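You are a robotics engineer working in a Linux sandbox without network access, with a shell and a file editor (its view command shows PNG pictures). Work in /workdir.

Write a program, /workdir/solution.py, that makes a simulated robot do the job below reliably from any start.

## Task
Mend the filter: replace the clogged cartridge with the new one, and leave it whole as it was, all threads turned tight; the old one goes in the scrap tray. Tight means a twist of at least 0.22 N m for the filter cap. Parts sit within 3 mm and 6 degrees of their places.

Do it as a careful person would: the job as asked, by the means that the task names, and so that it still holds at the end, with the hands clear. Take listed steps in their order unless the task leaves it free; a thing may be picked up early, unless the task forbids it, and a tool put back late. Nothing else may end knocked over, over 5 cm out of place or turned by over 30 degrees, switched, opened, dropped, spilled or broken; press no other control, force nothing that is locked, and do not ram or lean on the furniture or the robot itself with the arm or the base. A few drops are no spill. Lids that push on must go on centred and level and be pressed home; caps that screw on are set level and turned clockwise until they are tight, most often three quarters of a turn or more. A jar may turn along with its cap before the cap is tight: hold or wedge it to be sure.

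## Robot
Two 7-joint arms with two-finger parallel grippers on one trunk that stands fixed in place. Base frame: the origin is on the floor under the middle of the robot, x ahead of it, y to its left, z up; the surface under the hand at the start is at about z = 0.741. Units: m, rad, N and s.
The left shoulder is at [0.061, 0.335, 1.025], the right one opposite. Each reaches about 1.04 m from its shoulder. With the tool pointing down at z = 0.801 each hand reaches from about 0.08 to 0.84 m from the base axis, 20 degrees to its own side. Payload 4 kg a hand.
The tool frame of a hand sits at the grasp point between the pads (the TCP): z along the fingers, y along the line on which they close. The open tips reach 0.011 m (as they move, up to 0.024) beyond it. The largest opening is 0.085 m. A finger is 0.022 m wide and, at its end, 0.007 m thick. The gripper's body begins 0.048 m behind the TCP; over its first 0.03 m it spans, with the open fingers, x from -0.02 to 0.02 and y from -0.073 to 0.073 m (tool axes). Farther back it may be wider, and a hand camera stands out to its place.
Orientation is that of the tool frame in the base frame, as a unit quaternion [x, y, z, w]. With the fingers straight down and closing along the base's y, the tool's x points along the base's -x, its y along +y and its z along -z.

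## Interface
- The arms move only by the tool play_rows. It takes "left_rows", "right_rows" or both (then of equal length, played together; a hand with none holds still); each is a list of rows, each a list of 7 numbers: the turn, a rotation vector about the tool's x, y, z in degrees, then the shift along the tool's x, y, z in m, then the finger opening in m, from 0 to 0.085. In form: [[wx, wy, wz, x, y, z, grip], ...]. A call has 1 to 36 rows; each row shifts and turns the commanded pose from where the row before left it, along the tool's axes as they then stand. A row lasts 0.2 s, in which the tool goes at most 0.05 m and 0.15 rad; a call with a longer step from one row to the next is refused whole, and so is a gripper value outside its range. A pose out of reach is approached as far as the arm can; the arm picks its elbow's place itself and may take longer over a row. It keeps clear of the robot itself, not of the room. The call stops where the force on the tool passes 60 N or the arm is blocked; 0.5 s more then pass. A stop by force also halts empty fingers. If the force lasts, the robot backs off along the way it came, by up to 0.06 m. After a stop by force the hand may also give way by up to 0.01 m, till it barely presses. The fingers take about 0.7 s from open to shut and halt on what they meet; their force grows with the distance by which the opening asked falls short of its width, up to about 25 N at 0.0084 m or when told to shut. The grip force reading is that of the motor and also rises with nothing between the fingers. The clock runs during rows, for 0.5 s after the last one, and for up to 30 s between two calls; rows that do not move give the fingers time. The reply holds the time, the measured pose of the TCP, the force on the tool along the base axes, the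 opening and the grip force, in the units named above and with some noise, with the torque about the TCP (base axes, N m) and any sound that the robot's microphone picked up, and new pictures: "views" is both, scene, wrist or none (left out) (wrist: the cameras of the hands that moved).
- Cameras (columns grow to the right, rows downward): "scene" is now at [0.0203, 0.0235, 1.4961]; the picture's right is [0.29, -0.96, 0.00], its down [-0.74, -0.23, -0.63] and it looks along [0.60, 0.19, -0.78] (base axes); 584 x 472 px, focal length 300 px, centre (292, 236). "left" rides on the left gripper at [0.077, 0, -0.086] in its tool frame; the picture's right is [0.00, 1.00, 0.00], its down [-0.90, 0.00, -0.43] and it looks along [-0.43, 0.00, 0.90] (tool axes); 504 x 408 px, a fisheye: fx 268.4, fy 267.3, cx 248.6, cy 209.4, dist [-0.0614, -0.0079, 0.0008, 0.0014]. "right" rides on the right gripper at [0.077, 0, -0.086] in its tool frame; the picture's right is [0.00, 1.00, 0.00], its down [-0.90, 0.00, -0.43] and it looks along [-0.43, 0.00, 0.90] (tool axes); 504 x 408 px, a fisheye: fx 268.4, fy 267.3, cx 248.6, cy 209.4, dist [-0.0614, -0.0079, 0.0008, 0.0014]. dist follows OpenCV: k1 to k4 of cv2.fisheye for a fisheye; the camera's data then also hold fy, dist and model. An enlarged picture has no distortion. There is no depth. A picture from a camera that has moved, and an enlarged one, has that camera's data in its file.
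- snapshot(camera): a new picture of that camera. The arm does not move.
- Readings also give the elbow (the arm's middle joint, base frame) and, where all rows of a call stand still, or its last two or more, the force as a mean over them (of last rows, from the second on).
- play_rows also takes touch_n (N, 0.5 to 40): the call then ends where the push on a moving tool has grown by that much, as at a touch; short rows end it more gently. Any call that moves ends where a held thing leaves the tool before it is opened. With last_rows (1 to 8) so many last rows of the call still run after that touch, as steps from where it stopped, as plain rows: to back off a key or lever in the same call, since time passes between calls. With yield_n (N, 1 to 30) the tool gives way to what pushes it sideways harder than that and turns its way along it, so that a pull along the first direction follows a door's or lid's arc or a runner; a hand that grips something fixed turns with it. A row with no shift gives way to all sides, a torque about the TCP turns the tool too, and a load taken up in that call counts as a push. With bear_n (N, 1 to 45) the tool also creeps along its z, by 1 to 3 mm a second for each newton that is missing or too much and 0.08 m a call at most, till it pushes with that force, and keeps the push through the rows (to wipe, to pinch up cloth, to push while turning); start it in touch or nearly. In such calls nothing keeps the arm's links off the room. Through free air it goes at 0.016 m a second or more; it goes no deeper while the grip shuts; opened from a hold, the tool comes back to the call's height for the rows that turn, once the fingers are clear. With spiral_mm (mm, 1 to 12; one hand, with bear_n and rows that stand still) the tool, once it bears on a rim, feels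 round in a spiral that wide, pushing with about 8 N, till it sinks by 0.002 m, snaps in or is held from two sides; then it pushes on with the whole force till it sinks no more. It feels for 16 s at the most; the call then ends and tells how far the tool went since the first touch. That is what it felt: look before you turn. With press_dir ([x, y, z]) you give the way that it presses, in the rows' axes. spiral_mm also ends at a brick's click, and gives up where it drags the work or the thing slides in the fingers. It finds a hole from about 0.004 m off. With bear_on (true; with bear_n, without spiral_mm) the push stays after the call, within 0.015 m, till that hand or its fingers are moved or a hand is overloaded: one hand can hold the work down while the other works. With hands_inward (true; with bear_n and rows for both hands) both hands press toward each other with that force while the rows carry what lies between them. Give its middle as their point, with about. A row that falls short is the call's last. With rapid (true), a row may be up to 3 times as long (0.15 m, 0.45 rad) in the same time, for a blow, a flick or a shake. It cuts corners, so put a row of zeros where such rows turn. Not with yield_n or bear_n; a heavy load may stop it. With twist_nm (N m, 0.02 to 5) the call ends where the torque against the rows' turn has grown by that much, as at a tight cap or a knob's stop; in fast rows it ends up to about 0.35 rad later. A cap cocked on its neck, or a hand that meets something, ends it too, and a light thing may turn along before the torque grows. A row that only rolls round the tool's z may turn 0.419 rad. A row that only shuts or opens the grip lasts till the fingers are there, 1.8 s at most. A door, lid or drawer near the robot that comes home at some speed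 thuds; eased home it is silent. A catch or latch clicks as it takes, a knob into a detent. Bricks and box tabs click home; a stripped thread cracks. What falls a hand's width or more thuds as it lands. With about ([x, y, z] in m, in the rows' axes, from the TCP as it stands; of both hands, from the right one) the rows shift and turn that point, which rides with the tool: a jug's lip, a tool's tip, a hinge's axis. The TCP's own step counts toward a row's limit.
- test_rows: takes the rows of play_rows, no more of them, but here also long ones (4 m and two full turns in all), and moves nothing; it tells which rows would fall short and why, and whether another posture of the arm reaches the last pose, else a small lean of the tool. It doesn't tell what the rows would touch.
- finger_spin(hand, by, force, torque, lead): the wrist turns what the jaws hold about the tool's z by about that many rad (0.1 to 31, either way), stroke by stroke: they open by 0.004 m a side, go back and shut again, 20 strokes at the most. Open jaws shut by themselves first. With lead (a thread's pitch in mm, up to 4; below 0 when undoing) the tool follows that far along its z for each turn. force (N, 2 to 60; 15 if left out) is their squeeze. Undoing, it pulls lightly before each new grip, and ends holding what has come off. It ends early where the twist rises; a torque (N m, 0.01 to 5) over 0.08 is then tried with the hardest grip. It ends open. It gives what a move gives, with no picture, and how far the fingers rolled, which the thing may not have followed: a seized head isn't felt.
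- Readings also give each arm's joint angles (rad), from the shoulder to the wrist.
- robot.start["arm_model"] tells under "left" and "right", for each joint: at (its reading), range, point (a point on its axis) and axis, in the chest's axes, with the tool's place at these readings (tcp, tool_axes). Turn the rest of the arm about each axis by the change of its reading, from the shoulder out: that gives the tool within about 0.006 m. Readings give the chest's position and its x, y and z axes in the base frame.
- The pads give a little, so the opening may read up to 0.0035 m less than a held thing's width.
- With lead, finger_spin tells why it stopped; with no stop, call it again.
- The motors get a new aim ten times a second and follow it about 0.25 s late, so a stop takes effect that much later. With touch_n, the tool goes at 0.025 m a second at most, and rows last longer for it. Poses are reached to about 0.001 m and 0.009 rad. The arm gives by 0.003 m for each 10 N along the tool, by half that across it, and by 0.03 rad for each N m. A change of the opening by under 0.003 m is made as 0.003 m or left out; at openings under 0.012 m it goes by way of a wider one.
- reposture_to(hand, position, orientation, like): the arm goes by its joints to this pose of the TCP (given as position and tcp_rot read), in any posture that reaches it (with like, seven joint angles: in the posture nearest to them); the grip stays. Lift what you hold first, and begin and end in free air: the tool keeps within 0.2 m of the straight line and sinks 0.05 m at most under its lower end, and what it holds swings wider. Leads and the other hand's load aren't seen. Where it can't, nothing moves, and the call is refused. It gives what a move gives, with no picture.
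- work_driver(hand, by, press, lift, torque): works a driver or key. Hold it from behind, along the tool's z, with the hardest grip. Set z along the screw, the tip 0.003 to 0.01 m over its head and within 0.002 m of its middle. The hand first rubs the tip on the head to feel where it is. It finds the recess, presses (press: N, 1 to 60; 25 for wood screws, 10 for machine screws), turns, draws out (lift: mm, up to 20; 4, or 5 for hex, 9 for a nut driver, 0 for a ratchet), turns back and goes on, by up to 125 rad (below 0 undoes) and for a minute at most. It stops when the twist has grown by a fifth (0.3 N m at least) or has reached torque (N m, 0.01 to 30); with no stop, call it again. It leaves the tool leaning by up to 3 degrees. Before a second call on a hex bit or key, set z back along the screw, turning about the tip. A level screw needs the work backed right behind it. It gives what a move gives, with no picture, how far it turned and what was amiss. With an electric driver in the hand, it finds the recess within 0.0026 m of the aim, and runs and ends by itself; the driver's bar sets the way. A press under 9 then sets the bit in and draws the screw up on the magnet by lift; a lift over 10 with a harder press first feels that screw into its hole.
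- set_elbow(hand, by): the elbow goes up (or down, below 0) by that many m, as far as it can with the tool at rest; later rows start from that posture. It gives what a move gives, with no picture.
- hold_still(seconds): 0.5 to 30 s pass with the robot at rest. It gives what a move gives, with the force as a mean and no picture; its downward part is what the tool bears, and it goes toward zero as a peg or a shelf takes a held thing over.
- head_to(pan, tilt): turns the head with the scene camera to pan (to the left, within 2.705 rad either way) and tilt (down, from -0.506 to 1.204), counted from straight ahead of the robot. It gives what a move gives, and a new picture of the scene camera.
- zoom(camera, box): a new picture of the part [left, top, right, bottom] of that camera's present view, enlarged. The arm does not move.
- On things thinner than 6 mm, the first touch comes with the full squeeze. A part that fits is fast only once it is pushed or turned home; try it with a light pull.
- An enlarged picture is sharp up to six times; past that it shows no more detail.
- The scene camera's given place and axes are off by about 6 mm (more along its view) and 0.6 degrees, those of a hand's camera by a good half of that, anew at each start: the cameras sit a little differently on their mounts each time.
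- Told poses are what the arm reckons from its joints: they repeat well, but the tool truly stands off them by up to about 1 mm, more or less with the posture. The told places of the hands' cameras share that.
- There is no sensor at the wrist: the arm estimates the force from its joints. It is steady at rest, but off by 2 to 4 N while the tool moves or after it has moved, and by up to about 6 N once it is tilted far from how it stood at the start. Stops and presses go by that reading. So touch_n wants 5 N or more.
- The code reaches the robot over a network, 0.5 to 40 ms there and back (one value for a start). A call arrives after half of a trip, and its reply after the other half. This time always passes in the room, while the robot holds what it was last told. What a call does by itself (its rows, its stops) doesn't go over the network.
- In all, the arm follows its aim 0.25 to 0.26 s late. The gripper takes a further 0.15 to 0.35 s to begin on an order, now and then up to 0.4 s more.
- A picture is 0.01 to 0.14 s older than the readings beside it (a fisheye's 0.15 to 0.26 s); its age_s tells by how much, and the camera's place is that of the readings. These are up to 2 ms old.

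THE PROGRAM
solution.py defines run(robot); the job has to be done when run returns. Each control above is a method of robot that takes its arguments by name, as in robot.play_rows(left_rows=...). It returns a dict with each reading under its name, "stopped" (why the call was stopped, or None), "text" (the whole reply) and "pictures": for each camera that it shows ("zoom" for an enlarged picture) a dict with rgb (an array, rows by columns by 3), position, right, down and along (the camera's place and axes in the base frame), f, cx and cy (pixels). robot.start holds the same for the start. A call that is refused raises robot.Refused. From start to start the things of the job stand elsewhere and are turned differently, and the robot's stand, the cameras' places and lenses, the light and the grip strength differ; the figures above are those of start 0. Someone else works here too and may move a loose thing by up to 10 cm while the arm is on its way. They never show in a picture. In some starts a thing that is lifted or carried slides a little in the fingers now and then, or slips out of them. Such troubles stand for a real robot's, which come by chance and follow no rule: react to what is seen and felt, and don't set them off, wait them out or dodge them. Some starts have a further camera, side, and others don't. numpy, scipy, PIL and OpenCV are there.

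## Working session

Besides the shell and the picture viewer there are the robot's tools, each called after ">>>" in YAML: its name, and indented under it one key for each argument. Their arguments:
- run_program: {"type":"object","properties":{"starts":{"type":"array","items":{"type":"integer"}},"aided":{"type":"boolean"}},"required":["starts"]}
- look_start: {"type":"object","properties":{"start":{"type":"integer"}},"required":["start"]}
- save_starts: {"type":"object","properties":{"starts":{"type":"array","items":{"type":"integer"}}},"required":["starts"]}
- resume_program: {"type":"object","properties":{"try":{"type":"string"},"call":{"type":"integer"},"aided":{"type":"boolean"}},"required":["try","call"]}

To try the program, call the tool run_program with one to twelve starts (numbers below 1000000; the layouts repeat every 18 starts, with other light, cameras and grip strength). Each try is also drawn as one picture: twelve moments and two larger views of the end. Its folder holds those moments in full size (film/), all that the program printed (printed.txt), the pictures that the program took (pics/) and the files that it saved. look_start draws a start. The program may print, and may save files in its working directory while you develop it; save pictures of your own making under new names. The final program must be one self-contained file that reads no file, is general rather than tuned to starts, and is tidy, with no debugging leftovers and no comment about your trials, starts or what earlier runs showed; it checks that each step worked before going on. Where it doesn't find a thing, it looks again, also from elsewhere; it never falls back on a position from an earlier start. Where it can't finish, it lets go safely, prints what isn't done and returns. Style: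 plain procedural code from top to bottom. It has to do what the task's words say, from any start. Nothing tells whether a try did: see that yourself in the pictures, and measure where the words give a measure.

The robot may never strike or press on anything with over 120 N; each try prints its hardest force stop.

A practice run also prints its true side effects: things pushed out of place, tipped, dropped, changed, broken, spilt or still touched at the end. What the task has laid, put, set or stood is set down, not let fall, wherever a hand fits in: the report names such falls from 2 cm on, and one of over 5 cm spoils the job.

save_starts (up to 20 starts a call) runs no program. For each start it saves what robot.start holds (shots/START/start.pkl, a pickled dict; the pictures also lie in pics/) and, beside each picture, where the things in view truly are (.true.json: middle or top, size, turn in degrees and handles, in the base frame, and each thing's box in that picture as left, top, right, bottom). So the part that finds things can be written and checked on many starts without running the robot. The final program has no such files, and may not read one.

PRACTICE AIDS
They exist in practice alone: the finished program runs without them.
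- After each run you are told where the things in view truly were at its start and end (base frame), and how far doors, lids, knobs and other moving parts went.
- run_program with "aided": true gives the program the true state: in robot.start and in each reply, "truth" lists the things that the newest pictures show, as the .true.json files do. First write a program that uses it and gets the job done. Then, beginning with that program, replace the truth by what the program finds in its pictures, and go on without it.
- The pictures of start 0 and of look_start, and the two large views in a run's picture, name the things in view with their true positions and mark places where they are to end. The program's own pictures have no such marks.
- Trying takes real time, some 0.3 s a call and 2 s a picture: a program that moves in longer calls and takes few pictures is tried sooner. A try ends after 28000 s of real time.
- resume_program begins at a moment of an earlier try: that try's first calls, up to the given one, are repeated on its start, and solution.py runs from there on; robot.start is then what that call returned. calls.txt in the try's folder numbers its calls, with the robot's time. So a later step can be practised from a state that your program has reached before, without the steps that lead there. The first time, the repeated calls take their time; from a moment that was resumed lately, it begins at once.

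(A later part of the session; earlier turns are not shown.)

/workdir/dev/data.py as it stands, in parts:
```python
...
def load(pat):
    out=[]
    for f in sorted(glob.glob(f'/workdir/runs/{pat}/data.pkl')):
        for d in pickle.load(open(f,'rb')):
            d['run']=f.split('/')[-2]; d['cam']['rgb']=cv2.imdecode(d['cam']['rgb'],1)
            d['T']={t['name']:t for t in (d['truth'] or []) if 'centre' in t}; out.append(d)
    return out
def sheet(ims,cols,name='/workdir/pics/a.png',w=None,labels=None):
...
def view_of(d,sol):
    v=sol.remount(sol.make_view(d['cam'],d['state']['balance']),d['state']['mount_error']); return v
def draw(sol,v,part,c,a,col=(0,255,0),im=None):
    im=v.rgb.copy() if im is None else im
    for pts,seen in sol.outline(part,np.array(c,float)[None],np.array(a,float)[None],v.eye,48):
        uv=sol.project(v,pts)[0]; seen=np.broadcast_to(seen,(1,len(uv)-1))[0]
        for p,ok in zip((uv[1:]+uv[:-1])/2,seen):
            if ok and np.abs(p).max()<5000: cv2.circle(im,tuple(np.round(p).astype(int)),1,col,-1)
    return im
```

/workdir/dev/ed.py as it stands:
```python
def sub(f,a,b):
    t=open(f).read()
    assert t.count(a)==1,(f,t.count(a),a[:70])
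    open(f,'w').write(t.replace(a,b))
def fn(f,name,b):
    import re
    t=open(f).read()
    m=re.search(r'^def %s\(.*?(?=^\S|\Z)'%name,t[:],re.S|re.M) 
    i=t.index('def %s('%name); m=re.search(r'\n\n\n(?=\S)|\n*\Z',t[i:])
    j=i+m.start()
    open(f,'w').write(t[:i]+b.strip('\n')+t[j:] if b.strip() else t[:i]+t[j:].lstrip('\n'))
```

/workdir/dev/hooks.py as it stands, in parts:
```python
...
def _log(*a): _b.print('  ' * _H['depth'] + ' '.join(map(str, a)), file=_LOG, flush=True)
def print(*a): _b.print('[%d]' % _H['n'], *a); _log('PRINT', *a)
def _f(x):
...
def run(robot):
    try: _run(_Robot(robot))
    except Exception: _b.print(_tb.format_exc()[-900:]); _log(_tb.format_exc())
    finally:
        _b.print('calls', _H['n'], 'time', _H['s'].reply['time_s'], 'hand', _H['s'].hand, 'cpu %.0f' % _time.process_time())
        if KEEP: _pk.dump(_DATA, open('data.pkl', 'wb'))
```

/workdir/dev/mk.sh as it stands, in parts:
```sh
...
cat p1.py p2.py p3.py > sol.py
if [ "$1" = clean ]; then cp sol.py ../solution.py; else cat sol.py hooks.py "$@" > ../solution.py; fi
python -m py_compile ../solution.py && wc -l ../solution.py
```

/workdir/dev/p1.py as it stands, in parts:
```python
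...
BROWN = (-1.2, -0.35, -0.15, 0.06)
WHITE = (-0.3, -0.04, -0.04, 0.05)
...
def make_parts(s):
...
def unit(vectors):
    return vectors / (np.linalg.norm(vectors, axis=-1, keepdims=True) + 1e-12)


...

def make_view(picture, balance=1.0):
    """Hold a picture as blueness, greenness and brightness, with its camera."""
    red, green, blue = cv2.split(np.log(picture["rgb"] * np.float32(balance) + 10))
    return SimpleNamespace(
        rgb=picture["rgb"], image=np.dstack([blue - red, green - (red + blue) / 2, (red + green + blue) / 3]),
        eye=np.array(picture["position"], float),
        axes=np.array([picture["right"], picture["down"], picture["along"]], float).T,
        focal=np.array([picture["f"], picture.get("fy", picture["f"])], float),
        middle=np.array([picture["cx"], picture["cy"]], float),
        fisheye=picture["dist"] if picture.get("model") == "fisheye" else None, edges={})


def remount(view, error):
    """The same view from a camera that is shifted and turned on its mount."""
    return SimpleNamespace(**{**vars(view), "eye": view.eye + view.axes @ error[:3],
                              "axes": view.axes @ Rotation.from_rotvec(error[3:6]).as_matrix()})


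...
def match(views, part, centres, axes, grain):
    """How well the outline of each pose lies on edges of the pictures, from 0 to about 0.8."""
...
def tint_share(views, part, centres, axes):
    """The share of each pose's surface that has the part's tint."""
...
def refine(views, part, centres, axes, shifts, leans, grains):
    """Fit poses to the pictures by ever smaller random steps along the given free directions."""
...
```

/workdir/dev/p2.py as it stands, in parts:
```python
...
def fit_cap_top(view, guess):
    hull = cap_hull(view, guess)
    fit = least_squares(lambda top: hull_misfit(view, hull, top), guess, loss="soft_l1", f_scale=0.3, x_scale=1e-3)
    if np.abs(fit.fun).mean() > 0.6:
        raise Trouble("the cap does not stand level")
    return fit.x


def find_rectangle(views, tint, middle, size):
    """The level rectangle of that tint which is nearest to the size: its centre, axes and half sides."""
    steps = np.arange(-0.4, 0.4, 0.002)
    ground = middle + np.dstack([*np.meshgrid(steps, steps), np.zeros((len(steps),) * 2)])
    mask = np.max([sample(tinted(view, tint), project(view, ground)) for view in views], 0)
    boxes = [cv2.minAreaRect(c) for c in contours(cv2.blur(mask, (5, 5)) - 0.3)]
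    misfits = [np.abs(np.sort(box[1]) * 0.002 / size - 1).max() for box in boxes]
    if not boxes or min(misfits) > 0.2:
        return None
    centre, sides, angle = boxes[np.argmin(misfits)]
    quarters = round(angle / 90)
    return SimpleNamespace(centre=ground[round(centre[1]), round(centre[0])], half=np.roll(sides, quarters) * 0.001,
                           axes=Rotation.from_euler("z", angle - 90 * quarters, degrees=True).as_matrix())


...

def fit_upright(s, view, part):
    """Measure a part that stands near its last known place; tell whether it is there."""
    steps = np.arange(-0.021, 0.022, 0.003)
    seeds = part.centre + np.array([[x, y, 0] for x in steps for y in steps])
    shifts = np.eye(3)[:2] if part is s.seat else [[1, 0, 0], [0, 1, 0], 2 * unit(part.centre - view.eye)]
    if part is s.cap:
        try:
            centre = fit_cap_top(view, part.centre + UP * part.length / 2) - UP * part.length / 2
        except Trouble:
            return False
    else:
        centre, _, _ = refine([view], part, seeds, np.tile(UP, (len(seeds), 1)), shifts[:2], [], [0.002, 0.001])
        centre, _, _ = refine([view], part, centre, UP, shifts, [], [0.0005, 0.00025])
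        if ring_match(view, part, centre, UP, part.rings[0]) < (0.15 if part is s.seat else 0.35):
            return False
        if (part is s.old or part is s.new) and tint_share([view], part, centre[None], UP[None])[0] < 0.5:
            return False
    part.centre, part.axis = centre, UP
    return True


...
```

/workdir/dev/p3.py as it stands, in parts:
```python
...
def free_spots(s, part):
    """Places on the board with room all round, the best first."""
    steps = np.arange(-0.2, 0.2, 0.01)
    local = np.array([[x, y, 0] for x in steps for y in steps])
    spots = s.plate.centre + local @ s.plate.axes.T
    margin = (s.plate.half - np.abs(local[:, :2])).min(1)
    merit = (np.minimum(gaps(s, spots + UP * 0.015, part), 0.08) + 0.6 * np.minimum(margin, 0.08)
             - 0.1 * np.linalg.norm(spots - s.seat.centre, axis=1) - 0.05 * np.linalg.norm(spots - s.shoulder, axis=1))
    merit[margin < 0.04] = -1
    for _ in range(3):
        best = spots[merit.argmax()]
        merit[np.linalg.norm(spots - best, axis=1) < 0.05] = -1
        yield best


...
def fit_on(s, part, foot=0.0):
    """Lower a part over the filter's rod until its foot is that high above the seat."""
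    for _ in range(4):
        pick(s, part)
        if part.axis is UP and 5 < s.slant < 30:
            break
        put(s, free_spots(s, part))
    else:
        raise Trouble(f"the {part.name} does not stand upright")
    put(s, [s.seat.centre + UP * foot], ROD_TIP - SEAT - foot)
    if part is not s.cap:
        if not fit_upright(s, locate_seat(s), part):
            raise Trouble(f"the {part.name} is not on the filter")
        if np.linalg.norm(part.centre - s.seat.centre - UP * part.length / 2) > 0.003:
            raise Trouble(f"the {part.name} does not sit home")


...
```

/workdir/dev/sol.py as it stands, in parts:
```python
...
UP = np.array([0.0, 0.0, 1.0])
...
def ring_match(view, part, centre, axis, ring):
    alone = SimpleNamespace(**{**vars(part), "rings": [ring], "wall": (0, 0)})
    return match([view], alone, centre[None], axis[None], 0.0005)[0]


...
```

>>> run_program:
  starts: [4,5,6,7,10,11,12,13,14,15,16,17]
  aided: true

```text
start 4: the program ran to its end; ended at 340 s after 205 calls; force stops 0; side effects: none; picture: runs/011_start4/film.png
truly, at the start (base frame, m): new cartridge middle [0.66, -0.117, 0.795], turned 79.0 degrees; filter bowl middle [0.557, -0.153, 0.839], turned -105.0 degrees; filter cap middle [0.557, -0.153, 0.889], turned -105.0 degrees; clogged cartridge middle [0.557, -0.153, 0.835], turned -105.0 degrees; scrap tray top [0.508, -0.303, 0.761], turned -105.0 degrees; scrap tray middle [0.508, -0.303, 0.772], turned -105.0 degrees; green coupling middle [0.694, 0.14, 0.765], turned -139.0 degrees; filter body middle [0.557, -0.153, 0.824], turned -105.0 degrees; filter work board middle [0.615, -0.168, 0.752], turned -105.0 degrees; orange coupling middle [0.785, 0.116, 0.765], turned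 -135.0 degrees; blue coupling middle [0.755, 0.186, 0.765], turned -107.0 degrees; filter leaflet middle [0.778, -0.21, 0.889], turned -105.0 degrees
truly, at the end (base frame, m): new cartridge middle [0.659, -0.117, 0.795], turned 79.0 degrees; filter bowl middle [0.557, -0.153, 0.839], turned -105.0 degrees; filter cap middle [0.439, -0.16, 0.77], turned -175.0 degrees; clogged cartridge middle [0.557, -0.153, 0.835], turned -105.0 degrees; scrap tray top [0.508, -0.303, 0.761], turned -105.0 degrees; filter body middle [0.557, -0.153, 0.824], turned -105.0 degrees; filter work board middle [0.615, -0.168, 0.752], turned -105.0 degrees; scrap tray middle [0.508, -0.303, 0.772], turned -105.0 degrees
[114] Trying again: the bowl is nowhere to be seen
[129] Trying again: the bowl is nowhere to be seen
[144] Trying again: the bowl is nowhere to be seen
[159] Trying again: the bowl is nowhere to be seen
[174] Trying again: the bowl is nowhere to be seen
[189] Trying again: the bowl is nowhere to be seen
[204] Stopped because the bowl is nowhere to be seen. Not done: take the bowl off, put the clogged cartridge in the tray, put the new cartridge in, put the bowl back, screw the cap tight
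calls 205 time 340.1 hand right cpu 14

start 5: the program ran to its end; ended at 10 s after 3 calls; force stops 0; side effects: none; picture: runs/011_start5/film.png
truly, at the start (base frame, m): new cartridge middle [0.51, 0.076, 0.787], turned -150.0 degrees; filter bowl middle [0.514, -0.112, 0.831], turned -96.0 degrees; filter cap middle [0.514, -0.112, 0.881], turned -96.0 degrees; clogged cartridge middle [0.514, -0.112, 0.827], turned -96.0 degrees; scrap tray top [0.487, -0.268, 0.753], turned -96.0 degrees; scrap tray middle [0.487, -0.268, 0.764], turned -96.0 degrees; filter body middle [0.514, -0.112, 0.816], turned -96.0 degrees; green coupling middle [0.605, 0.197, 0.757], turned -131.0 degrees
truly, at the end (base frame, m): new cartridge middle [0.51, 0.076, 0.787], turned -150.0 degrees; filter bowl middle [0.514, -0.112, 0.831], turned -96.0 degrees; filter cap middle [0.514, -0.112, 0.881], turned -96.0 degrees; clogged cartridge middle [0.514, -0.112, 0.827], turned -96.0 degrees; scrap tray top [0.487, -0.268, 0.753], turned -96.0 degrees; scrap tray middle [0.487, -0.268, 0.764], turned -96.0 degrees; green tube middle [0.628, 0.409, 0.753]
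^^^^^^^
  File "solution.py", line 947, in run
    persist(s, *steps[0][1:])
    ~~~~~~~^^^^^^^^^^^^^^^^^^
  File "solution.py", line 737, in persist
    return step(s, *arguments)
  File "solution.py", line 1005, in w
    r = fn(*a, **k)
  File "solution.py", line 821, in find_filter
    for top in spot_filter(s):
               ~~~~~~~~~~~^^^
  File "solution.py", line 1005, in w
    r = fn(*a, **k)
  File "solution.py", line 417, in spot_filter
    view = make_view(s.robot.head_to(pan=s.pan, tilt=0.95)["pictures"]["scene"])
                     ~~~~~~~~~~~~~~~^^^^^^^^^^^^^^^^^^^^^^
  File "solution.py", line 985, in call
    if k != 'zoom' and _truth(): _log('   TRUE', _truth(True))
                       ~~~~~~^^
  File "solution.py", line 972, in _truth
    now = np.array([*t['centre'], t['tilt'] / 1000, t['yaw'] / 3000])
                                  ~^^^^^^^^
KeyError: 'tilt'

calls 3 time 8.3 hand right cpu 0

start 6: the program ran to its end; ended at 339 s after 204 calls; force stops 0; side effects: none; picture: runs/011_start6/film.png
truly, at the start (base frame, m): new cartridge middle [0.732, 0.158, 0.796], turned 126.0 degrees; filter bowl middle [0.673, -0.006, 0.84], turned -101.0 degrees; filter cap middle [0.673, -0.006, 0.89], turned -101.0 degrees; clogged cartridge middle [0.673, -0.006, 0.836], turned -101.0 degrees; scrap tray top [0.633, -0.159, 0.762], turned -101.0 degrees
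truly, at the end (base frame, m): new cartridge middle [0.732, 0.158, 0.796], turned 126.0 degrees; filter bowl middle [0.674, -0.006, 0.84], turned -101.0 degrees; filter cap middle [0.583, 0.097, 0.771], turned 173.0 degrees; clogged cartridge middle [0.674, -0.006, 0.836], turned -101.0 degrees; scrap tray top [0.633, -0.159, 0.762], turned -101.0 degrees; filter body middle [0.674, -0.006, 0.825], turned -101.0 degrees
[113] Trying again: the bowl is nowhere to be seen
[128] Trying again: the bowl is nowhere to be seen
[143] Trying again: the bowl is nowhere to be seen
[158] Trying again: the bowl is nowhere to be seen
[173] Trying again: the bowl is nowhere to be seen
[188] Trying again: the bowl is nowhere to be seen
[203] Stopped because the bowl is nowhere to be seen. Not done: take the bowl off, put the clogged cartridge in the tray, put the new cartridge in, put the bowl back, screw the cap tight
calls 204 time 339.3 hand left cpu 12

start 7: the program ran to its end; ended at 345 s after 211 calls; force stops 0; side effects: none; picture: runs/011_start7/film.png
truly, at the start (base frame, m): new cartridge middle [0.496, 0.206, 0.779], turned -19.0 degrees; filter bowl middle [0.502, -0.016, 0.823], turned -100.0 degrees; filter cap middle [0.502, -0.016, 0.873], turned -100.0 degrees; clogged cartridge middle [0.502, -0.016, 0.819], turned -100.0 degrees; scrap tray top [0.466, -0.17, 0.745], turned -100.0 degrees; scrap tray middle [0.466, -0.17, 0.756], turned -100.0 degrees; filter body middle [0.502, -0.016, 0.808], turned -100.0 degrees; filter leaflet middle [0.728, -0.055, 0.874], turned -100.0 degrees; filter work board middle [0.561, -0.026, 0.736], turned -100.0 degrees; green coupling middle [0.614, 0.287, 0.749], turned -134.0 degrees
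truly, at the end (base frame, m): new cartridge middle [0.496, 0.206, 0.779], turned -19.0 degrees; filter bowl middle [0.502, -0.016, 0.823], turned -100.0 degrees; filter cap middle [0.407, 0.083, 0.754], turned 7.0 degrees; clogged cartridge middle [0.502, -0.016, 0.819], turned -100.0 degrees; scrap tray top [0.466, -0.17, 0.745], turned -100.0 degrees; filter body middle [0.502, -0.016, 0.808], turned -100.0 degrees; green coupling middle [0.614, 0.287, 0.749], turned -134.0 degrees; filter work board middle [0.561, -0.026, 0.736], turned -100.0 degrees; filter leaflet middle [0.728, -0.055, 0.874], turned -100.0 degrees; orange coupling middle [0.706, 0.271, 0.749], turned -130.0 degrees; blue coupling middle [0.67, 0.338, 0.749], turned -102.0 degrees
[120] Trying again: the bowl is nowhere to be seen
[135] Trying again: the bowl is nowhere to be seen
[150] Trying again: the bowl is nowhere to be seen
[165] Trying again: the bowl is nowhere to be seen
[180] Trying again: the bowl is nowhere to be seen
[195] Trying again: the bowl is nowhere to be seen
[210] Stopped because the bowl is nowhere to be seen. Not done: take the bowl off, put the clogged cartridge in the tray, put the new cartridge in, put the bowl back, screw the cap tight
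calls 211 time 345.1 hand left cpu 11

start 10: the program ran to its end; ended at 7 s after 3 calls; force stops 0; side effects: none; picture: runs/011_start10/film.png
truly, at the start (base frame, m): new cartridge middle [0.511, 0.247, 0.794], turned -76.0 degrees; filter bowl middle [0.469, 0.068, 0.838], turned -86.0 degrees; filter cap middle [0.469, 0.068, 0.887], turned -86.0 degrees; clogged cartridge middle [0.469, 0.068, 0.834], turned -86.0 degrees; scrap tray top [0.471, -0.09, 0.76], turned -86.0 degrees; green coupling middle [0.504, 0.389, 0.764], turned -120.0 degrees; orange coupling middle [0.598, 0.396, 0.764], turned -116.0 degrees; blue coupling middle [0.547, 0.453, 0.764], turned -88.0 degrees; scrap tray middle [0.471, -0.09, 0.771], turned -86.0 degrees; filter body middle [0.469, 0.068, 0.823], turned -86.0 degrees; pink coupling middle [0.64, 0.46, 0.764], turned -88.0 degrees; filter leaflet middle [0.697, 0.085, 0.888], turned -86.0 degrees; filter work board middle [0.529, 0.073, 0.751], turned -86.0 degrees
truly, at the end (base frame, m): new cartridge middle [0.511, 0.247, 0.794], turned -76.0 degrees; filter bowl middle [0.469, 0.068, 0.838], turned -86.0 degrees; filter cap middle [0.469, 0.068, 0.887], turned -86.0 degrees; clogged cartridge middle [0.469, 0.068, 0.834], turned -86.0 degrees; scrap tray top [0.471, -0.09, 0.76], turned -86.0 degrees; green coupling middle [0.504, 0.389, 0.764], turned -120.0 degrees; green tube middle [0.489, 0.601, 0.759]; blue coupling middle [0.547, 0.453, 0.764], turned -88.0 degrees; orange coupling middle [0.598, 0.396, 0.764], turned -116.0 degrees; orange tube middle [0.583, 0.608, 0.759]; pink coupling middle [0.64, 0.46, 0.764], turned -88.0 degrees
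^^^^^^^
  File "solution.py", line 947, in run
    persist(s, *steps[0][1:])
    ~~~~~~~^^^^^^^^^^^^^^^^^^
  File "solution.py", line 737, in persist
    return step(s, *arguments)
  File "solution.py", line 1005, in w
    r = fn(*a, **k)
  File "solution.py", line 821, in find_filter
    for top in spot_filter(s):
               ~~~~~~~~~~~^^^
  File "solution.py", line 1005, in w
    r = fn(*a, **k)
  File "solution.py", line 417, in spot_filter
    view = make_view(s.robot.head_to(pan=s.pan, tilt=0.95)["pictures"]["scene"])
                     ~~~~~~~~~~~~~~~^^^^^^^^^^^^^^^^^^^^^^
  File "solution.py", line 985, in call
    if k != 'zoom' and _truth(): _log('   TRUE', _truth(True))
                       ~~~~~~^^
  File "solution.py", line 972, in _truth
    now = np.array([*t['centre'], t['tilt'] / 1000, t['yaw'] / 3000])
                                  ~^^^^^^^^
KeyError: 'tilt'

calls 3 time 6.1 hand right cpu 0

start 11: the program ran to its end; ended at 7 s after 3 calls; force stops 0; side effects: none; picture: runs/011_start11/film.png
truly, at the start (base frame, m): new cartridge middle [0.401, 0.164, 0.79], turned 159.0 degrees; filter bowl middle [0.496, 0.0, 0.834], turned -91.0 degrees; filter cap middle [0.496, 0.0, 0.884], turned -91.0 degrees; clogged cartridge middle [0.496, 0.0, 0.83], turned -91.0 degrees; scrap tray top [0.482, -0.158, 0.756], turned -91.0 degrees; scrap tray middle [0.482, -0.158, 0.767], turned -91.0 degrees; filter body middle [0.496, 0.0, 0.82], turned -91.0 degrees; green coupling middle [0.563, 0.316, 0.76], turned -126.0 degrees; filter leaflet middle [0.725, -0.006, 0.885], turned -91.0 degrees; filter work board middle [0.556, -0.002, 0.748], turned -91.0 degrees; blue coupling middle [0.611, 0.375, 0.76], turned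 -94.0 degrees; orange coupling middle [0.657, 0.314, 0.76], turned -122.0 degrees
truly, at the end (base frame, m): new cartridge middle [0.401, 0.164, 0.79], turned 159.0 degrees; filter bowl middle [0.496, 0.0, 0.834], turned -91.0 degrees; filter cap middle [0.496, 0.0, 0.884], turned -91.0 degrees; clogged cartridge middle [0.496, 0.0, 0.83], turned -91.0 degrees; scrap tray top [0.482, -0.158, 0.756], turned -91.0 degrees; green tube middle [0.568, 0.528, 0.756]; green coupling middle [0.563, 0.316, 0.76], turned -126.0 degrees; blue coupling middle [0.611, 0.375, 0.76], turned -94.0 degrees
^^^^^^^
  File "solution.py", line 947, in run
    persist(s, *steps[0][1:])
    ~~~~~~~^^^^^^^^^^^^^^^^^^
  File "solution.py", line 737, in persist
    return step(s, *arguments)
  File "solution.py", line 1005, in w
    r = fn(*a, **k)
  File "solution.py", line 821, in find_filter
    for top in spot_filter(s):
               ~~~~~~~~~~~^^^
  File "solution.py", line 1005, in w
    r = fn(*a, **k)
  File "solution.py", line 417, in spot_filter
    view = make_view(s.robot.head_to(pan=s.pan, tilt=0.95)["pictures"]["scene"])
                     ~~~~~~~~~~~~~~~^^^^^^^^^^^^^^^^^^^^^^
  File "solution.py", line 985, in call
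    if k != 'zoom' and _truth(): _log('   TRUE', _truth(True))
                       ~~~~~~^^
  File "solution.py", line 972, in _truth
    now = np.array([*t['centre'], t['tilt'] / 1000, t['yaw'] / 3000])
                                  ~^^^^^^^^
KeyError: 'tilt'

calls 3 time 5.5 hand right cpu 0

start 12: the program ran to its end; ended at 8 s after 3 calls; force stops 0; side effects: none; picture: runs/011_start12/film.png
truly, at the start (base frame, m): new cartridge middle [0.507, 0.174, 0.789], turned -135.0 degrees; filter bowl middle [0.598, -0.008, 0.833], turned -84.0 degrees; filter cap middle [0.598, -0.008, 0.883], turned -84.0 degrees; clogged cartridge middle [0.598, -0.008, 0.829], turned -84.0 degrees; scrap tray top [0.606, -0.166, 0.755], turned -84.0 degrees; green coupling middle [0.622, 0.314, 0.759], turned -118.0 degrees; blue coupling middle [0.662, 0.379, 0.759], turned -86.0 degrees; filter body middle [0.598, -0.008, 0.818], turned -84.0 degrees; orange coupling middle [0.715, 0.324, 0.759], turned -114.0 degrees; scrap tray middle [0.606, -0.166, 0.766], turned -84.0 degrees; filter work board middle [0.658, -0.001, 0.746], turned -84.0 degrees; pink coupling middle [0.755, 0.389, 0.759], turned -86.0 degrees; green tube middle [0.598, 0.525, 0.755]; filter leaflet middle [0.826, 0.017, 0.884], turned -84.0 degrees
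truly, at the end (base frame, m): new cartridge middle [0.507, 0.174, 0.789], turned -135.0 degrees; filter bowl middle [0.598, -0.008, 0.833], turned -84.0 degrees; filter cap middle [0.598, -0.008, 0.883], turned -84.0 degrees; clogged cartridge middle [0.598, -0.008, 0.829], turned -84.0 degrees; scrap tray top [0.606, -0.166, 0.755], turned -84.0 degrees; green tube middle [0.598, 0.525, 0.755]
^^^^^^^
  File "solution.py", line 947, in run
    persist(s, *steps[0][1:])
    ~~~~~~~^^^^^^^^^^^^^^^^^^
  File "solution.py", line 737, in persist
    return step(s, *arguments)
  File "solution.py", line 1005, in w
    r = fn(*a, **k)
  File "solution.py", line 821, in find_filter
    for top in spot_filter(s):
               ~~~~~~~~~~~^^^
  File "solution.py", line 1005, in w
    r = fn(*a, **k)
  File "solution.py", line 417, in spot_filter
    view = make_view(s.robot.head_to(pan=s.pan, tilt=0.95)["pictures"]["scene"])
                     ~~~~~~~~~~~~~~~^^^^^^^^^^^^^^^^^^^^^^
  File "solution.py", line 985, in call
    if k != 'zoom' and _truth(): _log('   TRUE', _truth(True))
                       ~~~~~~^^
  File "solution.py", line 972, in _truth
    now = np.array([*t['centre'], t['tilt'] / 1000, t['yaw'] / 3000])
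                                  ~^^^^^^^^
KeyError: 'tilt'

calls 3 time 7.0 hand right cpu 0

start 13: the program ran to its end; ended at 333 s after 205 calls; force stops 0; side effects: none; picture: runs/011_start13/film.png
truly, at the start (base frame, m): new cartridge middle [0.523, 0.125, 0.789], turned -112.0 degrees; filter bowl middle [0.642, -0.002, 0.833], turned -86.0 degrees; filter cap middle [0.642, -0.002, 0.883], turned -86.0 degrees; clogged cartridge middle [0.642, -0.002, 0.829], turned -86.0 degrees; scrap tray top [0.642, -0.16, 0.755], turned -86.0 degrees; filter body middle [0.642, -0.002, 0.818], turned -86.0 degrees; green coupling middle [0.68, 0.319, 0.759], turned -121.0 degrees; filter work board middle [0.702, 0.002, 0.746], turned -86.0 degrees; scrap tray middle [0.642, -0.16, 0.766], turned -86.0 degrees
truly, at the end (base frame, m): new cartridge middle [0.524, 0.125, 0.789], turned -112.0 degrees; filter bowl middle [0.642, -0.002, 0.833], turned -86.0 degrees; filter cap middle [0.521, 0.021, 0.764], turned 166.0 degrees; clogged cartridge middle [0.642, -0.002, 0.829], turned -86.0 degrees; scrap tray top [0.642, -0.16, 0.755], turned -86.0 degrees; green coupling middle [0.68, 0.319, 0.759], turned -121.0 degrees; filter body middle [0.642, -0.002, 0.818], turned -86.0 degrees; blue coupling middle [0.723, 0.382, 0.759], turned -89.0 degrees
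[114] Trying again: the bowl is nowhere to be seen
[129] Trying again: the bowl is nowhere to be seen
[144] Trying again: the bowl is nowhere to be seen
[159] Trying again: the bowl is nowhere to be seen
[174] Trying again: the bowl is nowhere to be seen
[189] Trying again: the bowl is nowhere to be seen
[204] Stopped because the bowl is nowhere to be seen. Not done: take the bowl off, put the clogged cartridge in the tray, put the new cartridge in, put the bowl back, screw the cap tight
calls 205 time 332.6 hand left cpu 11

start 14: the program ran to its end; ended at 7 s after 3 calls; force stops 0; side effects: none; picture: runs/011_start14/film.png
truly, at the start (base frame, m): new cartridge middle [0.522, 0.35, 0.792], turned 80.0 degrees; filter bowl middle [0.495, 0.14, 0.836], turned -85.0 degrees; filter cap middle [0.495, 0.14, 0.886], turned -85.0 degrees; clogged cartridge middle [0.495, 0.14, 0.832], turned -85.0 degrees; scrap tray top [0.498, -0.019, 0.758], turned -85.0 degrees; scrap tray middle [0.498, -0.019, 0.769], turned -85.0 degrees; filter body middle [0.495, 0.14, 0.822], turned -85.0 degrees; green coupling middle [0.528, 0.461, 0.762], turned -120.0 degrees; filter work board middle [0.555, 0.145, 0.75], turned -85.0 degrees
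truly, at the end (base frame, m): new cartridge middle [0.522, 0.35, 0.792], turned 80.0 degrees; filter bowl middle [0.495, 0.14, 0.836], turned -85.0 degrees; filter cap middle [0.495, 0.14, 0.886], turned -85.0 degrees; clogged cartridge middle [0.495, 0.14, 0.832], turned -85.0 degrees; scrap tray top [0.498, -0.019, 0.758], turned -85.0 degrees; green coupling middle [0.528, 0.461, 0.762], turned -120.0 degrees; blue coupling middle [0.57, 0.525, 0.762], turned -88.0 degrees; green tube middle [0.511, 0.673, 0.758]; orange coupling middle [0.622, 0.469, 0.762], turned -116.0 degrees
^^^^^^^
  File "solution.py", line 947, in run
    persist(s, *steps[0][1:])
    ~~~~~~~^^^^^^^^^^^^^^^^^^
  File "solution.py", line 737, in persist
    return step(s, *arguments)
  File "solution.py", line 1005, in w
    r = fn(*a, **k)
  File "solution.py", line 821, in find_filter
    for top in spot_filter(s):
               ~~~~~~~~~~~^^^
  File "solution.py", line 1005, in w
    r = fn(*a, **k)
  File "solution.py", line 417, in spot_filter
    view = make_view(s.robot.head_to(pan=s.pan, tilt=0.95)["pictures"]["scene"])
                     ~~~~~~~~~~~~~~~^^^^^^^^^^^^^^^^^^^^^^
  File "solution.py", line 985, in call
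    if k != 'zoom' and _truth(): _log('   TRUE', _truth(True))
                       ~~~~~~^^
  File "solution.py", line 972, in _truth
    now = np.array([*t['centre'], t['tilt'] / 1000, t['yaw'] / 3000])
                                  ~^^^^^^^^
KeyError: 'tilt'

calls 3 time 6.1 hand right cpu 0

start 15: the program ran to its end; ended at 8 s after 3 calls; force stops 0; side effects: none; picture: runs/011_start15/film.png
truly, at the start (base frame, m): new cartridge middle [0.502, 0.202, 0.778], turned -15.0 degrees; filter bowl middle [0.553, 0.062, 0.822], turned -88.0 degrees; filter cap middle [0.553, 0.062, 0.871], turned -88.0 degrees; clogged cartridge middle [0.553, 0.062, 0.818], turned -88.0 degrees; scrap tray top [0.548, -0.096, 0.744], turned -88.0 degrees; scrap tray middle [0.548, -0.096, 0.755], turned -88.0 degrees; filter body middle [0.553, 0.062, 0.807], turned -88.0 degrees; green coupling middle [0.602, 0.381, 0.748], turned -123.0 degrees; filter work board middle [0.613, 0.064, 0.735], turned -88.0 degrees; orange coupling middle [0.696, 0.384, 0.748], turned -119.0 degrees; blue coupling middle [0.647, 0.442, 0.748], turned -90.0 degrees; filter leaflet middle [0.781, 0.069, 0.872], turned -88.0 degrees
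truly, at the end (base frame, m): new cartridge middle [0.502, 0.202, 0.778], turned -15.0 degrees; filter bowl middle [0.553, 0.062, 0.822], turned -88.0 degrees; filter cap middle [0.553, 0.062, 0.871], turned -88.0 degrees; clogged cartridge middle [0.553, 0.062, 0.818], turned -88.0 degrees; scrap tray top [0.548, -0.096, 0.744], turned -88.0 degrees; green coupling middle [0.602, 0.381, 0.748], turned -123.0 degrees; green tube middle [0.595, 0.593, 0.743]
^^^^^^^
  File "solution.py", line 947, in run
    persist(s, *steps[0][1:])
    ~~~~~~~^^^^^^^^^^^^^^^^^^
  File "solution.py", line 737, in persist
    return step(s, *arguments)
  File "solution.py", line 1005, in w
    r = fn(*a, **k)
  File "solution.py", line 821, in find_filter
    for top in spot_filter(s):
               ~~~~~~~~~~~^^^
  File "solution.py", line 1005, in w
    r = fn(*a, **k)
  File "solution.py", line 417, in spot_filter
    view = make_view(s.robot.head_to(pan=s.pan, tilt=0.95)["pictures"]["scene"])
                     ~~~~~~~~~~~~~~~^^^^^^^^^^^^^^^^^^^^^^
  File "solution.py", line 985, in call
    if k != 'zoom' and _truth(): _log('   TRUE', _truth(True))
                       ~~~~~~^^
  File "solution.py", line 972, in _truth
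    now = np.array([*t['centre'], t['tilt'] / 1000, t['yaw'] / 3000])
                                  ~^^^^^^^^
KeyError: 'tilt'

calls 3 time 6.8 hand right cpu 0

start 16: the program ran to its end; ended at 268 s after 174 calls; force stops 0; side effects: none; picture: runs/011_start16/film.png
truly, at the start (base frame, m): new cartridge middle [0.684, 0.175, 0.778], turned 72.0 degrees; filter bowl middle [0.654, -0.001, 0.822], turned -96.0 degrees; filter cap middle [0.654, -0.001, 0.872], turned -96.0 degrees; clogged cartridge middle [0.654, -0.001, 0.818], turned -96.0 degrees; scrap tray top [0.629, -0.158, 0.744], turned -96.0 degrees; scrap tray middle [0.629, -0.158, 0.755], turned -96.0 degrees
truly, at the end (base frame, m): new cartridge middle [0.684, 0.175, 0.778], turned 72.0 degrees; filter bowl middle [0.532, -0.019, 0.782], turned -99.0 degrees; filter cap middle [0.55, 0.09, 0.753], turned -170.0 degrees; clogged cartridge middle [0.629, -0.157, 0.782], turned -107.0 degrees; scrap tray top [0.629, -0.158, 0.744], turned -96.0 degrees; green coupling middle [0.743, 0.309, 0.748], turned -130.0 degrees; filter body middle [0.653, -0.002, 0.808], turned -95.0 degrees; filter work board middle [0.713, -0.007, 0.736], turned -96.0 degrees; orange coupling middle [0.837, 0.3, 0.748], turned -126.0 degrees; blue coupling middle [0.796, 0.364, 0.748], turned -98.0 degrees; filter leaflet middle [0.881, -0.024, 0.873], turned -96.0 degrees; pink coupling middle [0.889, 0.355, 0.748], turned -98.0 degrees; scrap tray middle [0.629, -0.158, 0.755], turned -96.0 degrees; inlet block middle [1.005, 0.321, 0.779], turned -96.0 degrees; green tube middle [0.764, 0.52, 0.744]; orange tube middle [0.858, 0.511, 0.744]
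^^^^^^^^^^^^^^^^^^^^^^^^^
  File "solution.py", line 393, in look_closely
    return hand_view(s, zoom(s, s.hand, look(s), point, reach))
                                        ~~~~^^^
  File "solution.py", line 380, in look
    wait(s, views="wrist")
    ~~~~^^^^^^^^^^^^^^^^^^
  File "solution.py", line 308, in wait
    play(s, np.zeros((rows, 6)), **options)
    ~~~~^^^^^^^^^^^^^^^^^^^^^^^^^^^^^^^^^^^
  File "solution.py", line 294, in play
    s.reply = s.robot.play_rows(**{s.hand + "_rows": chunk}, **options)
              ~~~~~~~~~~~~~~~~~^^^^^^^^^^^^^^^^^^^^^^^^^^^^^^^^^^^^^^^^
  File "solution.py", line 985, in call
    if k != 'zoom' and _truth(): _log('   TRUE', _truth(True))
                       ~~~~~~^^
  File "solution.py", line 972, in _truth
    now = np.array([*t['centre'], t['tilt'] / 1000, t['yaw'] / 3000])
                                  ~^^^^^^^^
KeyError: 'tilt'

calls 174 time 266.6 hand left cpu 7

start 17: the program ran to its end; ended at 7 s after 3 calls; force stops 0; side effects: none; picture: runs/011_start17/film.png
truly, at the start (base frame, m): new cartridge middle [0.507, 0.235, 0.778], turned -126.0 degrees; filter bowl middle [0.526, 0.125, 0.822], turned -81.0 degrees; filter cap middle [0.526, 0.125, 0.872], turned -81.0 degrees; clogged cartridge middle [0.526, 0.125, 0.818], turned -81.0 degrees; scrap tray top [0.54, -0.033, 0.744], turned -81.0 degrees; scrap tray middle [0.54, -0.033, 0.755], turned -81.0 degrees; filter body middle [0.526, 0.125, 0.808], turned -81.0 degrees; green coupling middle [0.537, 0.447, 0.748], turned -116.0 degrees; blue coupling middle [0.575, 0.514, 0.748], turned -84.0 degrees; orange coupling middle [0.63, 0.461, 0.748], turned -112.0 degrees; filter work board middle [0.585, 0.134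, 0.736], turned -81.0 degrees
truly, at the end (base frame, m): new cartridge middle [0.507, 0.235, 0.778], turned -126.0 degrees; filter bowl middle [0.526, 0.125, 0.822], turned -81.0 degrees; filter cap middle [0.526, 0.125, 0.872], turned -81.0 degrees; clogged cartridge middle [0.526, 0.125, 0.818], turned -81.0 degrees; scrap tray top [0.54, -0.033, 0.744], turned -81.0 degrees; green coupling middle [0.537, 0.447, 0.748], turned -116.0 degrees; blue coupling middle [0.575, 0.514, 0.748], turned -84.0 degrees; green tube middle [0.506, 0.658, 0.744]; orange coupling middle [0.63, 0.461, 0.748], turned -112.0 degrees
^^^^^^^
  File "solution.py", line 947, in run
    persist(s, *steps[0][1:])
    ~~~~~~~^^^^^^^^^^^^^^^^^^
  File "solution.py", line 737, in persist
    return step(s, *arguments)
  File "solution.py", line 1005, in w
    r = fn(*a, **k)
  File "solution.py", line 821, in find_filter
    for top in spot_filter(s):
               ~~~~~~~~~~~^^^
  File "solution.py", line 1005, in w
    r = fn(*a, **k)
  File "solution.py", line 417, in spot_filter
    view = make_view(s.robot.head_to(pan=s.pan, tilt=0.95)["pictures"]["scene"])
                     ~~~~~~~~~~~~~~~^^^^^^^^^^^^^^^^^^^^^^
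  File "solution.py", line 985, in call
    if k != 'zoom' and _truth(): _log('   TRUE', _truth(True))
                       ~~~~~~^^
  File "solution.py", line 972, in _truth
    now = np.array([*t['centre'], t['tilt'] / 1000, t['yaw'] / 3000])
                                  ~^^^^^^^^
KeyError: 'tilt'

calls 3 time 6.2 hand right cpu 0
```

```bash
cd /workdir/dev && python - <<'EOF'
from ed import *
sub('hooks.py',"if 'centre' in t}","if 'centre' in t and 'tilt' in t}")
sub('hooks.py',"_b.print(_tb.format_exc()[-900:])","_b.print(_tb.format_exc()[-120:])")
sub('hooks.py',"def print(*a): _b.print('[%d]' % _H['n'], *a); _log('PRINT', *a)","""_SAID = set()
def print(*a):
    m = ' '.join(map(str, a)).replace('Trying again: ', '')[:70]; _log('PRINT', *a)
    if m not in _SAID: _b.print('[%d]' % _H['n'], m); _SAID.add(m)""")
EOF
grep -h -m3 "ring_match" ../runs/011_start{4,6,7,13,16}/log.txt | cut -c1-130 | head -12
cat > t7.py <<'EOF'
from data import *
import sol
from sol import *
ims=[];lab=[]
for d in load('011*'):
    if d['tag'].startswith('set_aside:bowl') and d['kind']=='zoom':
        v=view_of(d,sol); p=d['state']['parts'][1]; c=p.centre
        rs=np.arange(0.023,0.030,0.0004)
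        print(d['run'],np.round([ring_match(v,p,c,UP,(0.042,r,1)) for r in rs],2))
        ims.append(draw(sol,v,p,c,UP)[60:460,52:452]);lab.append(d['run'])
print(rs)
sheet(ims[:4],4,labels=lab)
EOF
python t7.py
```

```text
        > ring_match . bowl [0.5572, -0.1534, 0.8392] [0.0, 0.0, 1.0] (0.042,0.0278,1)
        < ring_match = 0.3405 bowl[0.5574, -0.1528, 0.8393][0.0, 0.0, 1.0]
        > ring_match . bowl [0.6739, -0.0069, 0.8404] [0.0, 0.0, 1.0] (0.042,0.0278,1)
        < ring_match = 0.3472 bowl[0.6732, -0.0066, 0.8407][0.0, 0.0, 1.0]
        > ring_match . bowl [0.5022, -0.0155, 0.824] [0.0, 0.0, 1.0] (0.042,0.0278,1)
        < ring_match = 0.2764 bowl[0.5021, -0.0156, 0.8233][0.0, 0.0, 1.0]
        > ring_match . bowl [0.6507, -0.0041, 0.8338] [0.0, 0.0, 1.0] (0.042,0.0278,1)
        < ring_match = 0.2165 bowl[0.6419, -0.0025, 0.8333][0.0, 0.0, 1.0]
        > ring_match . bowl [0.6535, -0.0017, 0.8223] [0.0, 0.0, 1.0] (0.042,0.0278,1)
        < ring_match = 0.4712 bowl[0.6537, -0.0015, 0.8227][0.0, 0.0, 1.0]
        > ring_match . clogged cartridge [0.6669, -0.0104, 0.82] [0.0, 0.0, 1.0] (0.038,0.0
011_start13 [0.13 0.1  0.03 0.06 0.21 0.42 0.32 0.06 0.1  0.17 0.23 0.33 0.26 0.21
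 0.13 0.11 0.11 0.09]
011_start16 [0.05 0.06 0.06 0.12 0.29 0.37 0.31 0.22 0.1  0.11 0.22 0.36 0.35 0.2
 0.12 0.05 0.04 0.06]
011_start16 [0. 0. 0. 0. 0. 0. 0. 0. 0. 0. 0. 0. 0. 0. 0. 0. 0. 0.]
011_start4 [ 0.01 -0.    0.04  0.15  0.33  0.35  0.25  0.22  0.16  0.19  0.3   0.35
  0.26  0.22  0.21  0.1   0.07  0.06]
011_start6 [0.08 0.02 0.06 0.19 0.29 0.24 0.25 0.22 0.21 0.29 0.23 0.15 0.17 0.11
 0.09 0.06 0.05 0.02]
011_start7 [0.05 0.02 0.04 0.1  0.26 0.4  0.37 0.19 0.07 0.07 0.26 0.38 0.41 0.19
 0.07 0.04 0.04 0.06]
[0.023  0.0234 0.0238 0.0242 0.0246 0.025  0.0254 0.0258 0.0262 0.0266
 0.027  0.0274 0.0278 0.0282 0.0286 0.029  0.0294 0.0298]
```

View /workdir/pics/a.png

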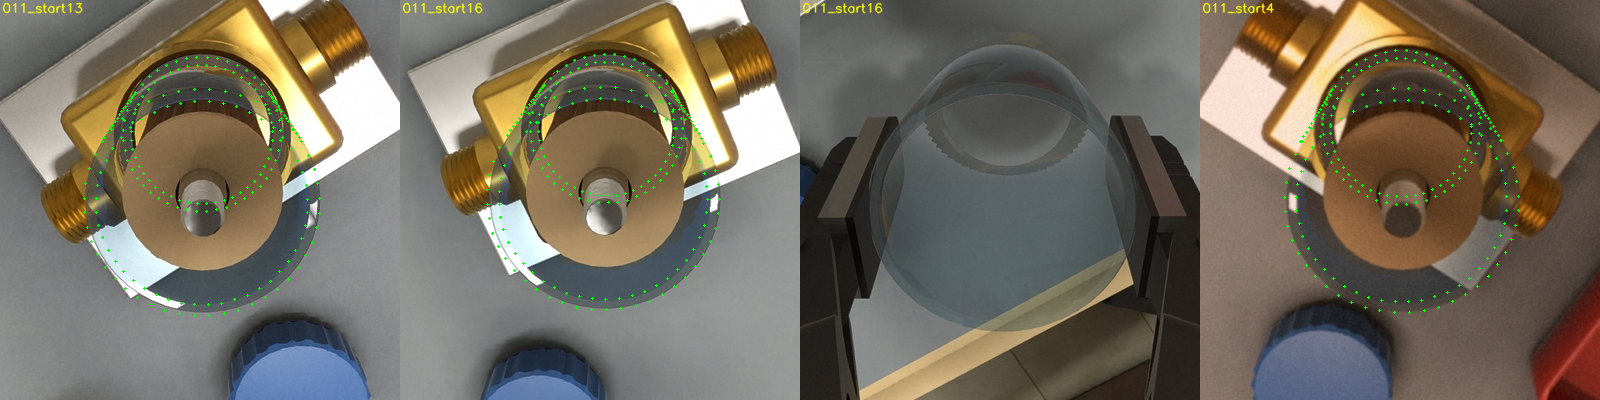

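```bash
cd /workdir/dev && python - <<'EOF'
from ed import *
fn('p2.py','ring_match','''
def end_match(views, part, centre, axis, end):
    """How well the rings of one end of a part alone fit the pictures."""
    alone = SimpleNamespace(**{**vars(part), "rings": [ring for ring in part.rings if ring[2] == end], "wall": (0, 0)})
    return match(views, alone, centre[None], axis[None], 0.0003)[0]
''')
fn('p2.py','fit_upright','''
def fit_upright(s, view, part):
    """Measure a part that stands near its last known place; tell whether it is there."""
    if part is s.cap:
        try:
            centre = fit_cap_top(view, part.centre + UP * part.length / 2) - UP * part.length / 2
        except Trouble:
            return False
    else:
        seeds = part.centre + grid(0.016, 0.0006).reshape(-1, 3)
        centre = seeds[match([view], part, seeds, np.tile(UP, (len(seeds), 1)), 0.0005).argmax()]
        shifts = [[1, 0, 0], [0, 1, 0]] + ([] if part is s.seat else [2 * unit(centre - view.eye)])
        centre = refine([view], part, centre, UP, shifts, [], [0.0005, 0.00025])[0]
        if end_match([view], part, centre, UP, 1) < 0.24:
            return False
        if part.tint in (BROWN, WHITE) and tint_share([view], part, centre[None], UP[None])[0] < 0.4:
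            return False
    part.centre, part.axis = centre, UP
    return True
''')
sub('p1.py','''def make_view(''','''def grid(reach, step):
    steps = np.arange(-reach, reach, step)
    return np.dstack([*np.meshgrid(steps, steps), np.zeros((len(steps),) * 2)])


def make_view(''')
sub('p2.py','''    steps = np.arange(-0.4, 0.4, 0.002)
    ground = middle + np.dstack([*np.meshgrid(steps, steps), np.zeros((len(steps),) * 2)])
''','''    ground = middle + grid(0.4, 0.002)
''')
sub('p3.py','''    steps = np.arange(-0.2, 0.2, 0.01)
    local = np.array([[x, y, 0] for x in steps for y in steps])
''','''    local = grid(0.2, 0.01).reshape(-1, 3)
''')
sub('hooks.py','ring_match','end_match')
EOF
./mk.sh h_hold.py
cat > t8.py <<'EOF'
from data import *
import sol,sys
from sol import *
np.set_printoptions(precision=2,suppress=True,linewidth=200)
D=load('009*'); cal=pickle.load(open('cal.pkl','rb'))
s=SimpleNamespace(); make_parts(s)
b,n,o,w='filter body','new cartridge','clogged cartridge','filter bowl'
M={'seat_z':[(b,s.seat),(None,s.bowl),(None,s.new),(None,s.old)],'new_hover_z':[(n,s.new)],'old_on_z':[(o,s.old),(b,s.seat),(None,s.bowl)],'new_on_z':[(n,s.new),(b,s.seat),(None,s.bowl)],'bowl_parked_z':[(w,s.bowl)],'bowl_on2_z':[(w,s.bowl),(b,s.seat),(n,s.new)],'bowl_on_z':[(w,s.bowl),(b,s.seat)]}
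tab={}; rng=np.random.default_rng(1); last=[]
e0=sol.end_match
def em(*a): r=e0(*a); last[:]=[a[2],r]; return r
sol.end_match=em
for d in D:
    if d['tag']=='cap_high_z': g=np.median(d['cam']['rgb'][400:450,200:300],axis=(0,1)); bal=g.mean()/g
    for name,p in M.get(d['tag'],[]):
        if (name or b) not in d['T']: continue
        x=cal[d['run']]; v=remount(make_view(d['cam'],bal),x)
        t=d['T'][name or b]; c=np.array([*t['centre'][:2]+x[6:],t['foot_top_z'][0]+0.04+p.length/2 if name in(b,None) else (sum(t['foot_top_z'])+t['centre'][2])/3])
        p.centre=c+rng.normal(0,1,3)*[0.004,0.004,0 if p is s.seat else 0.0015]
        ok=fit_upright(s,v,p)
        tab.setdefault(d['tag']+' '+p.name+('' if name else ' NEG'),[]).append([*(last[0]-c)*1000,last[1],tint_share([v],p,last[0][None],UP[None])[0],ok])
for k,v in tab.items(): v=np.array(v); print('%-30s'%k,len(v),'mean',v.mean(0),'sd',v.std(0)[:3],'min',v.min(0)[3:5],'max',v.max(0)[3:5])
EOF
python t8.py
```

```text
1035 ../solution.py
bowl_on_z bowl                 7 mean [ 0.39  0.02 -0.14  0.42  0.    1.  ] sd [0.36 0.38 0.54] min [0.39 0.  ] max [0.45 0.01]
bowl_on_z filter seat          7 mean [0.22 0.21 0.   0.37 0.   1.  ] sd [0.23 0.74 0.  ] min [0.35 0.  ] max [0.4 0. ]
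bowl_parked_z bowl             7 mean [ 0.34 -0.1  -0.26  0.51  0.26  1.  ] sd [0.45 0.35 0.28] min [0.49 0.25] max [0.54 0.29]
old_on_z clogged cartridge     7 mean [ 0.19 -0.09 -0.29  0.42  0.74  1.  ] sd [0.4  0.2  0.59] min [0.39 0.56] max [0.46 0.88]
old_on_z filter seat           7 mean [0.15 0.07 0.   0.46 0.   1.  ] sd [0.29 0.42 0.  ] min [0.42 0.  ] max [0.48 0.  ]
old_on_z bowl NEG              7 mean [ 7.64 -6.71 -3.19  0.22  0.02  0.29] sd [3.27 4.04 2.77] min [0.19 0.  ] max [0.25 0.12]
seat_z filter seat             6 mean [0.19 0.1  0.   0.65 0.   1.  ] sd [0.24 0.4  0.  ] min [0.63 0.  ] max [0.67 0.  ]
seat_z bowl NEG                6 mean [ 6.05 -3.97 -3.28  0.17  0.04  0.17] sd [4.33 4.52 2.32] min [0.02 0.  ] max [0.24 0.12]
seat_z new cartridge NEG       6 mean [ 10.37 -10.01  -1.15   0.32   0.05   0.  ] sd [3.84 4.59 2.79] min [0.13 0.  ] max [0.44 0.31]
seat_z clogged cartridge NEG   6 mean [12.97 -8.32 -1.01  0.39  0.    0.  ] sd [1.16 1.46 3.47] min [0.29 0.  ] max [0.45 0.  ]
new_hover_z new cartridge      6 mean [ 0.2   0.06 -0.32  0.61  1.    1.  ] sd [0.38 0.4  0.35] min [0.56 1.  ] max [0.65 1.  ]
new_on_z new cartridge         6 mean [ 0.23  0.18 -0.45  0.45  1.    1.  ] sd [0.44 0.42 0.23] min [0.42 1.  ] max [0.47 1.  ]
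new_on_z filter seat           6 mean [0.34 0.02 0.   0.42 0.   1.  ] sd [0.3  0.36 0.  ] min [0.42 0.  ] max [0.43 0.  ]
new_on_z bowl NEG              6 mean [ 8.38 -4.25 -3.36  0.22  0.02  0.  ] sd [2.98 2.85 2.65] min [0.2 0. ] max [0.24 0.12]
bowl_on2_z bowl                6 mean [ 0.14 -0.06  0.07  0.4   0.    1.  ] sd [0.3  0.15 0.43] min [0.37 0.  ] max [0.44 0.01]
bowl_on2_z filter seat         6 mean [0.2  0.03 0.   0.34 0.   1.  ] sd [0.21 0.52 0.  ] min [0.32 0.  ] max [0.35 0.  ]
bowl_on2_z new cartridge       6 mean [ 0.11  0.18 -0.39  0.45  1.    1.  ] sd [0.34 0.32 0.26] min [0.41 1.  ] max [0.48 1.  ]
```

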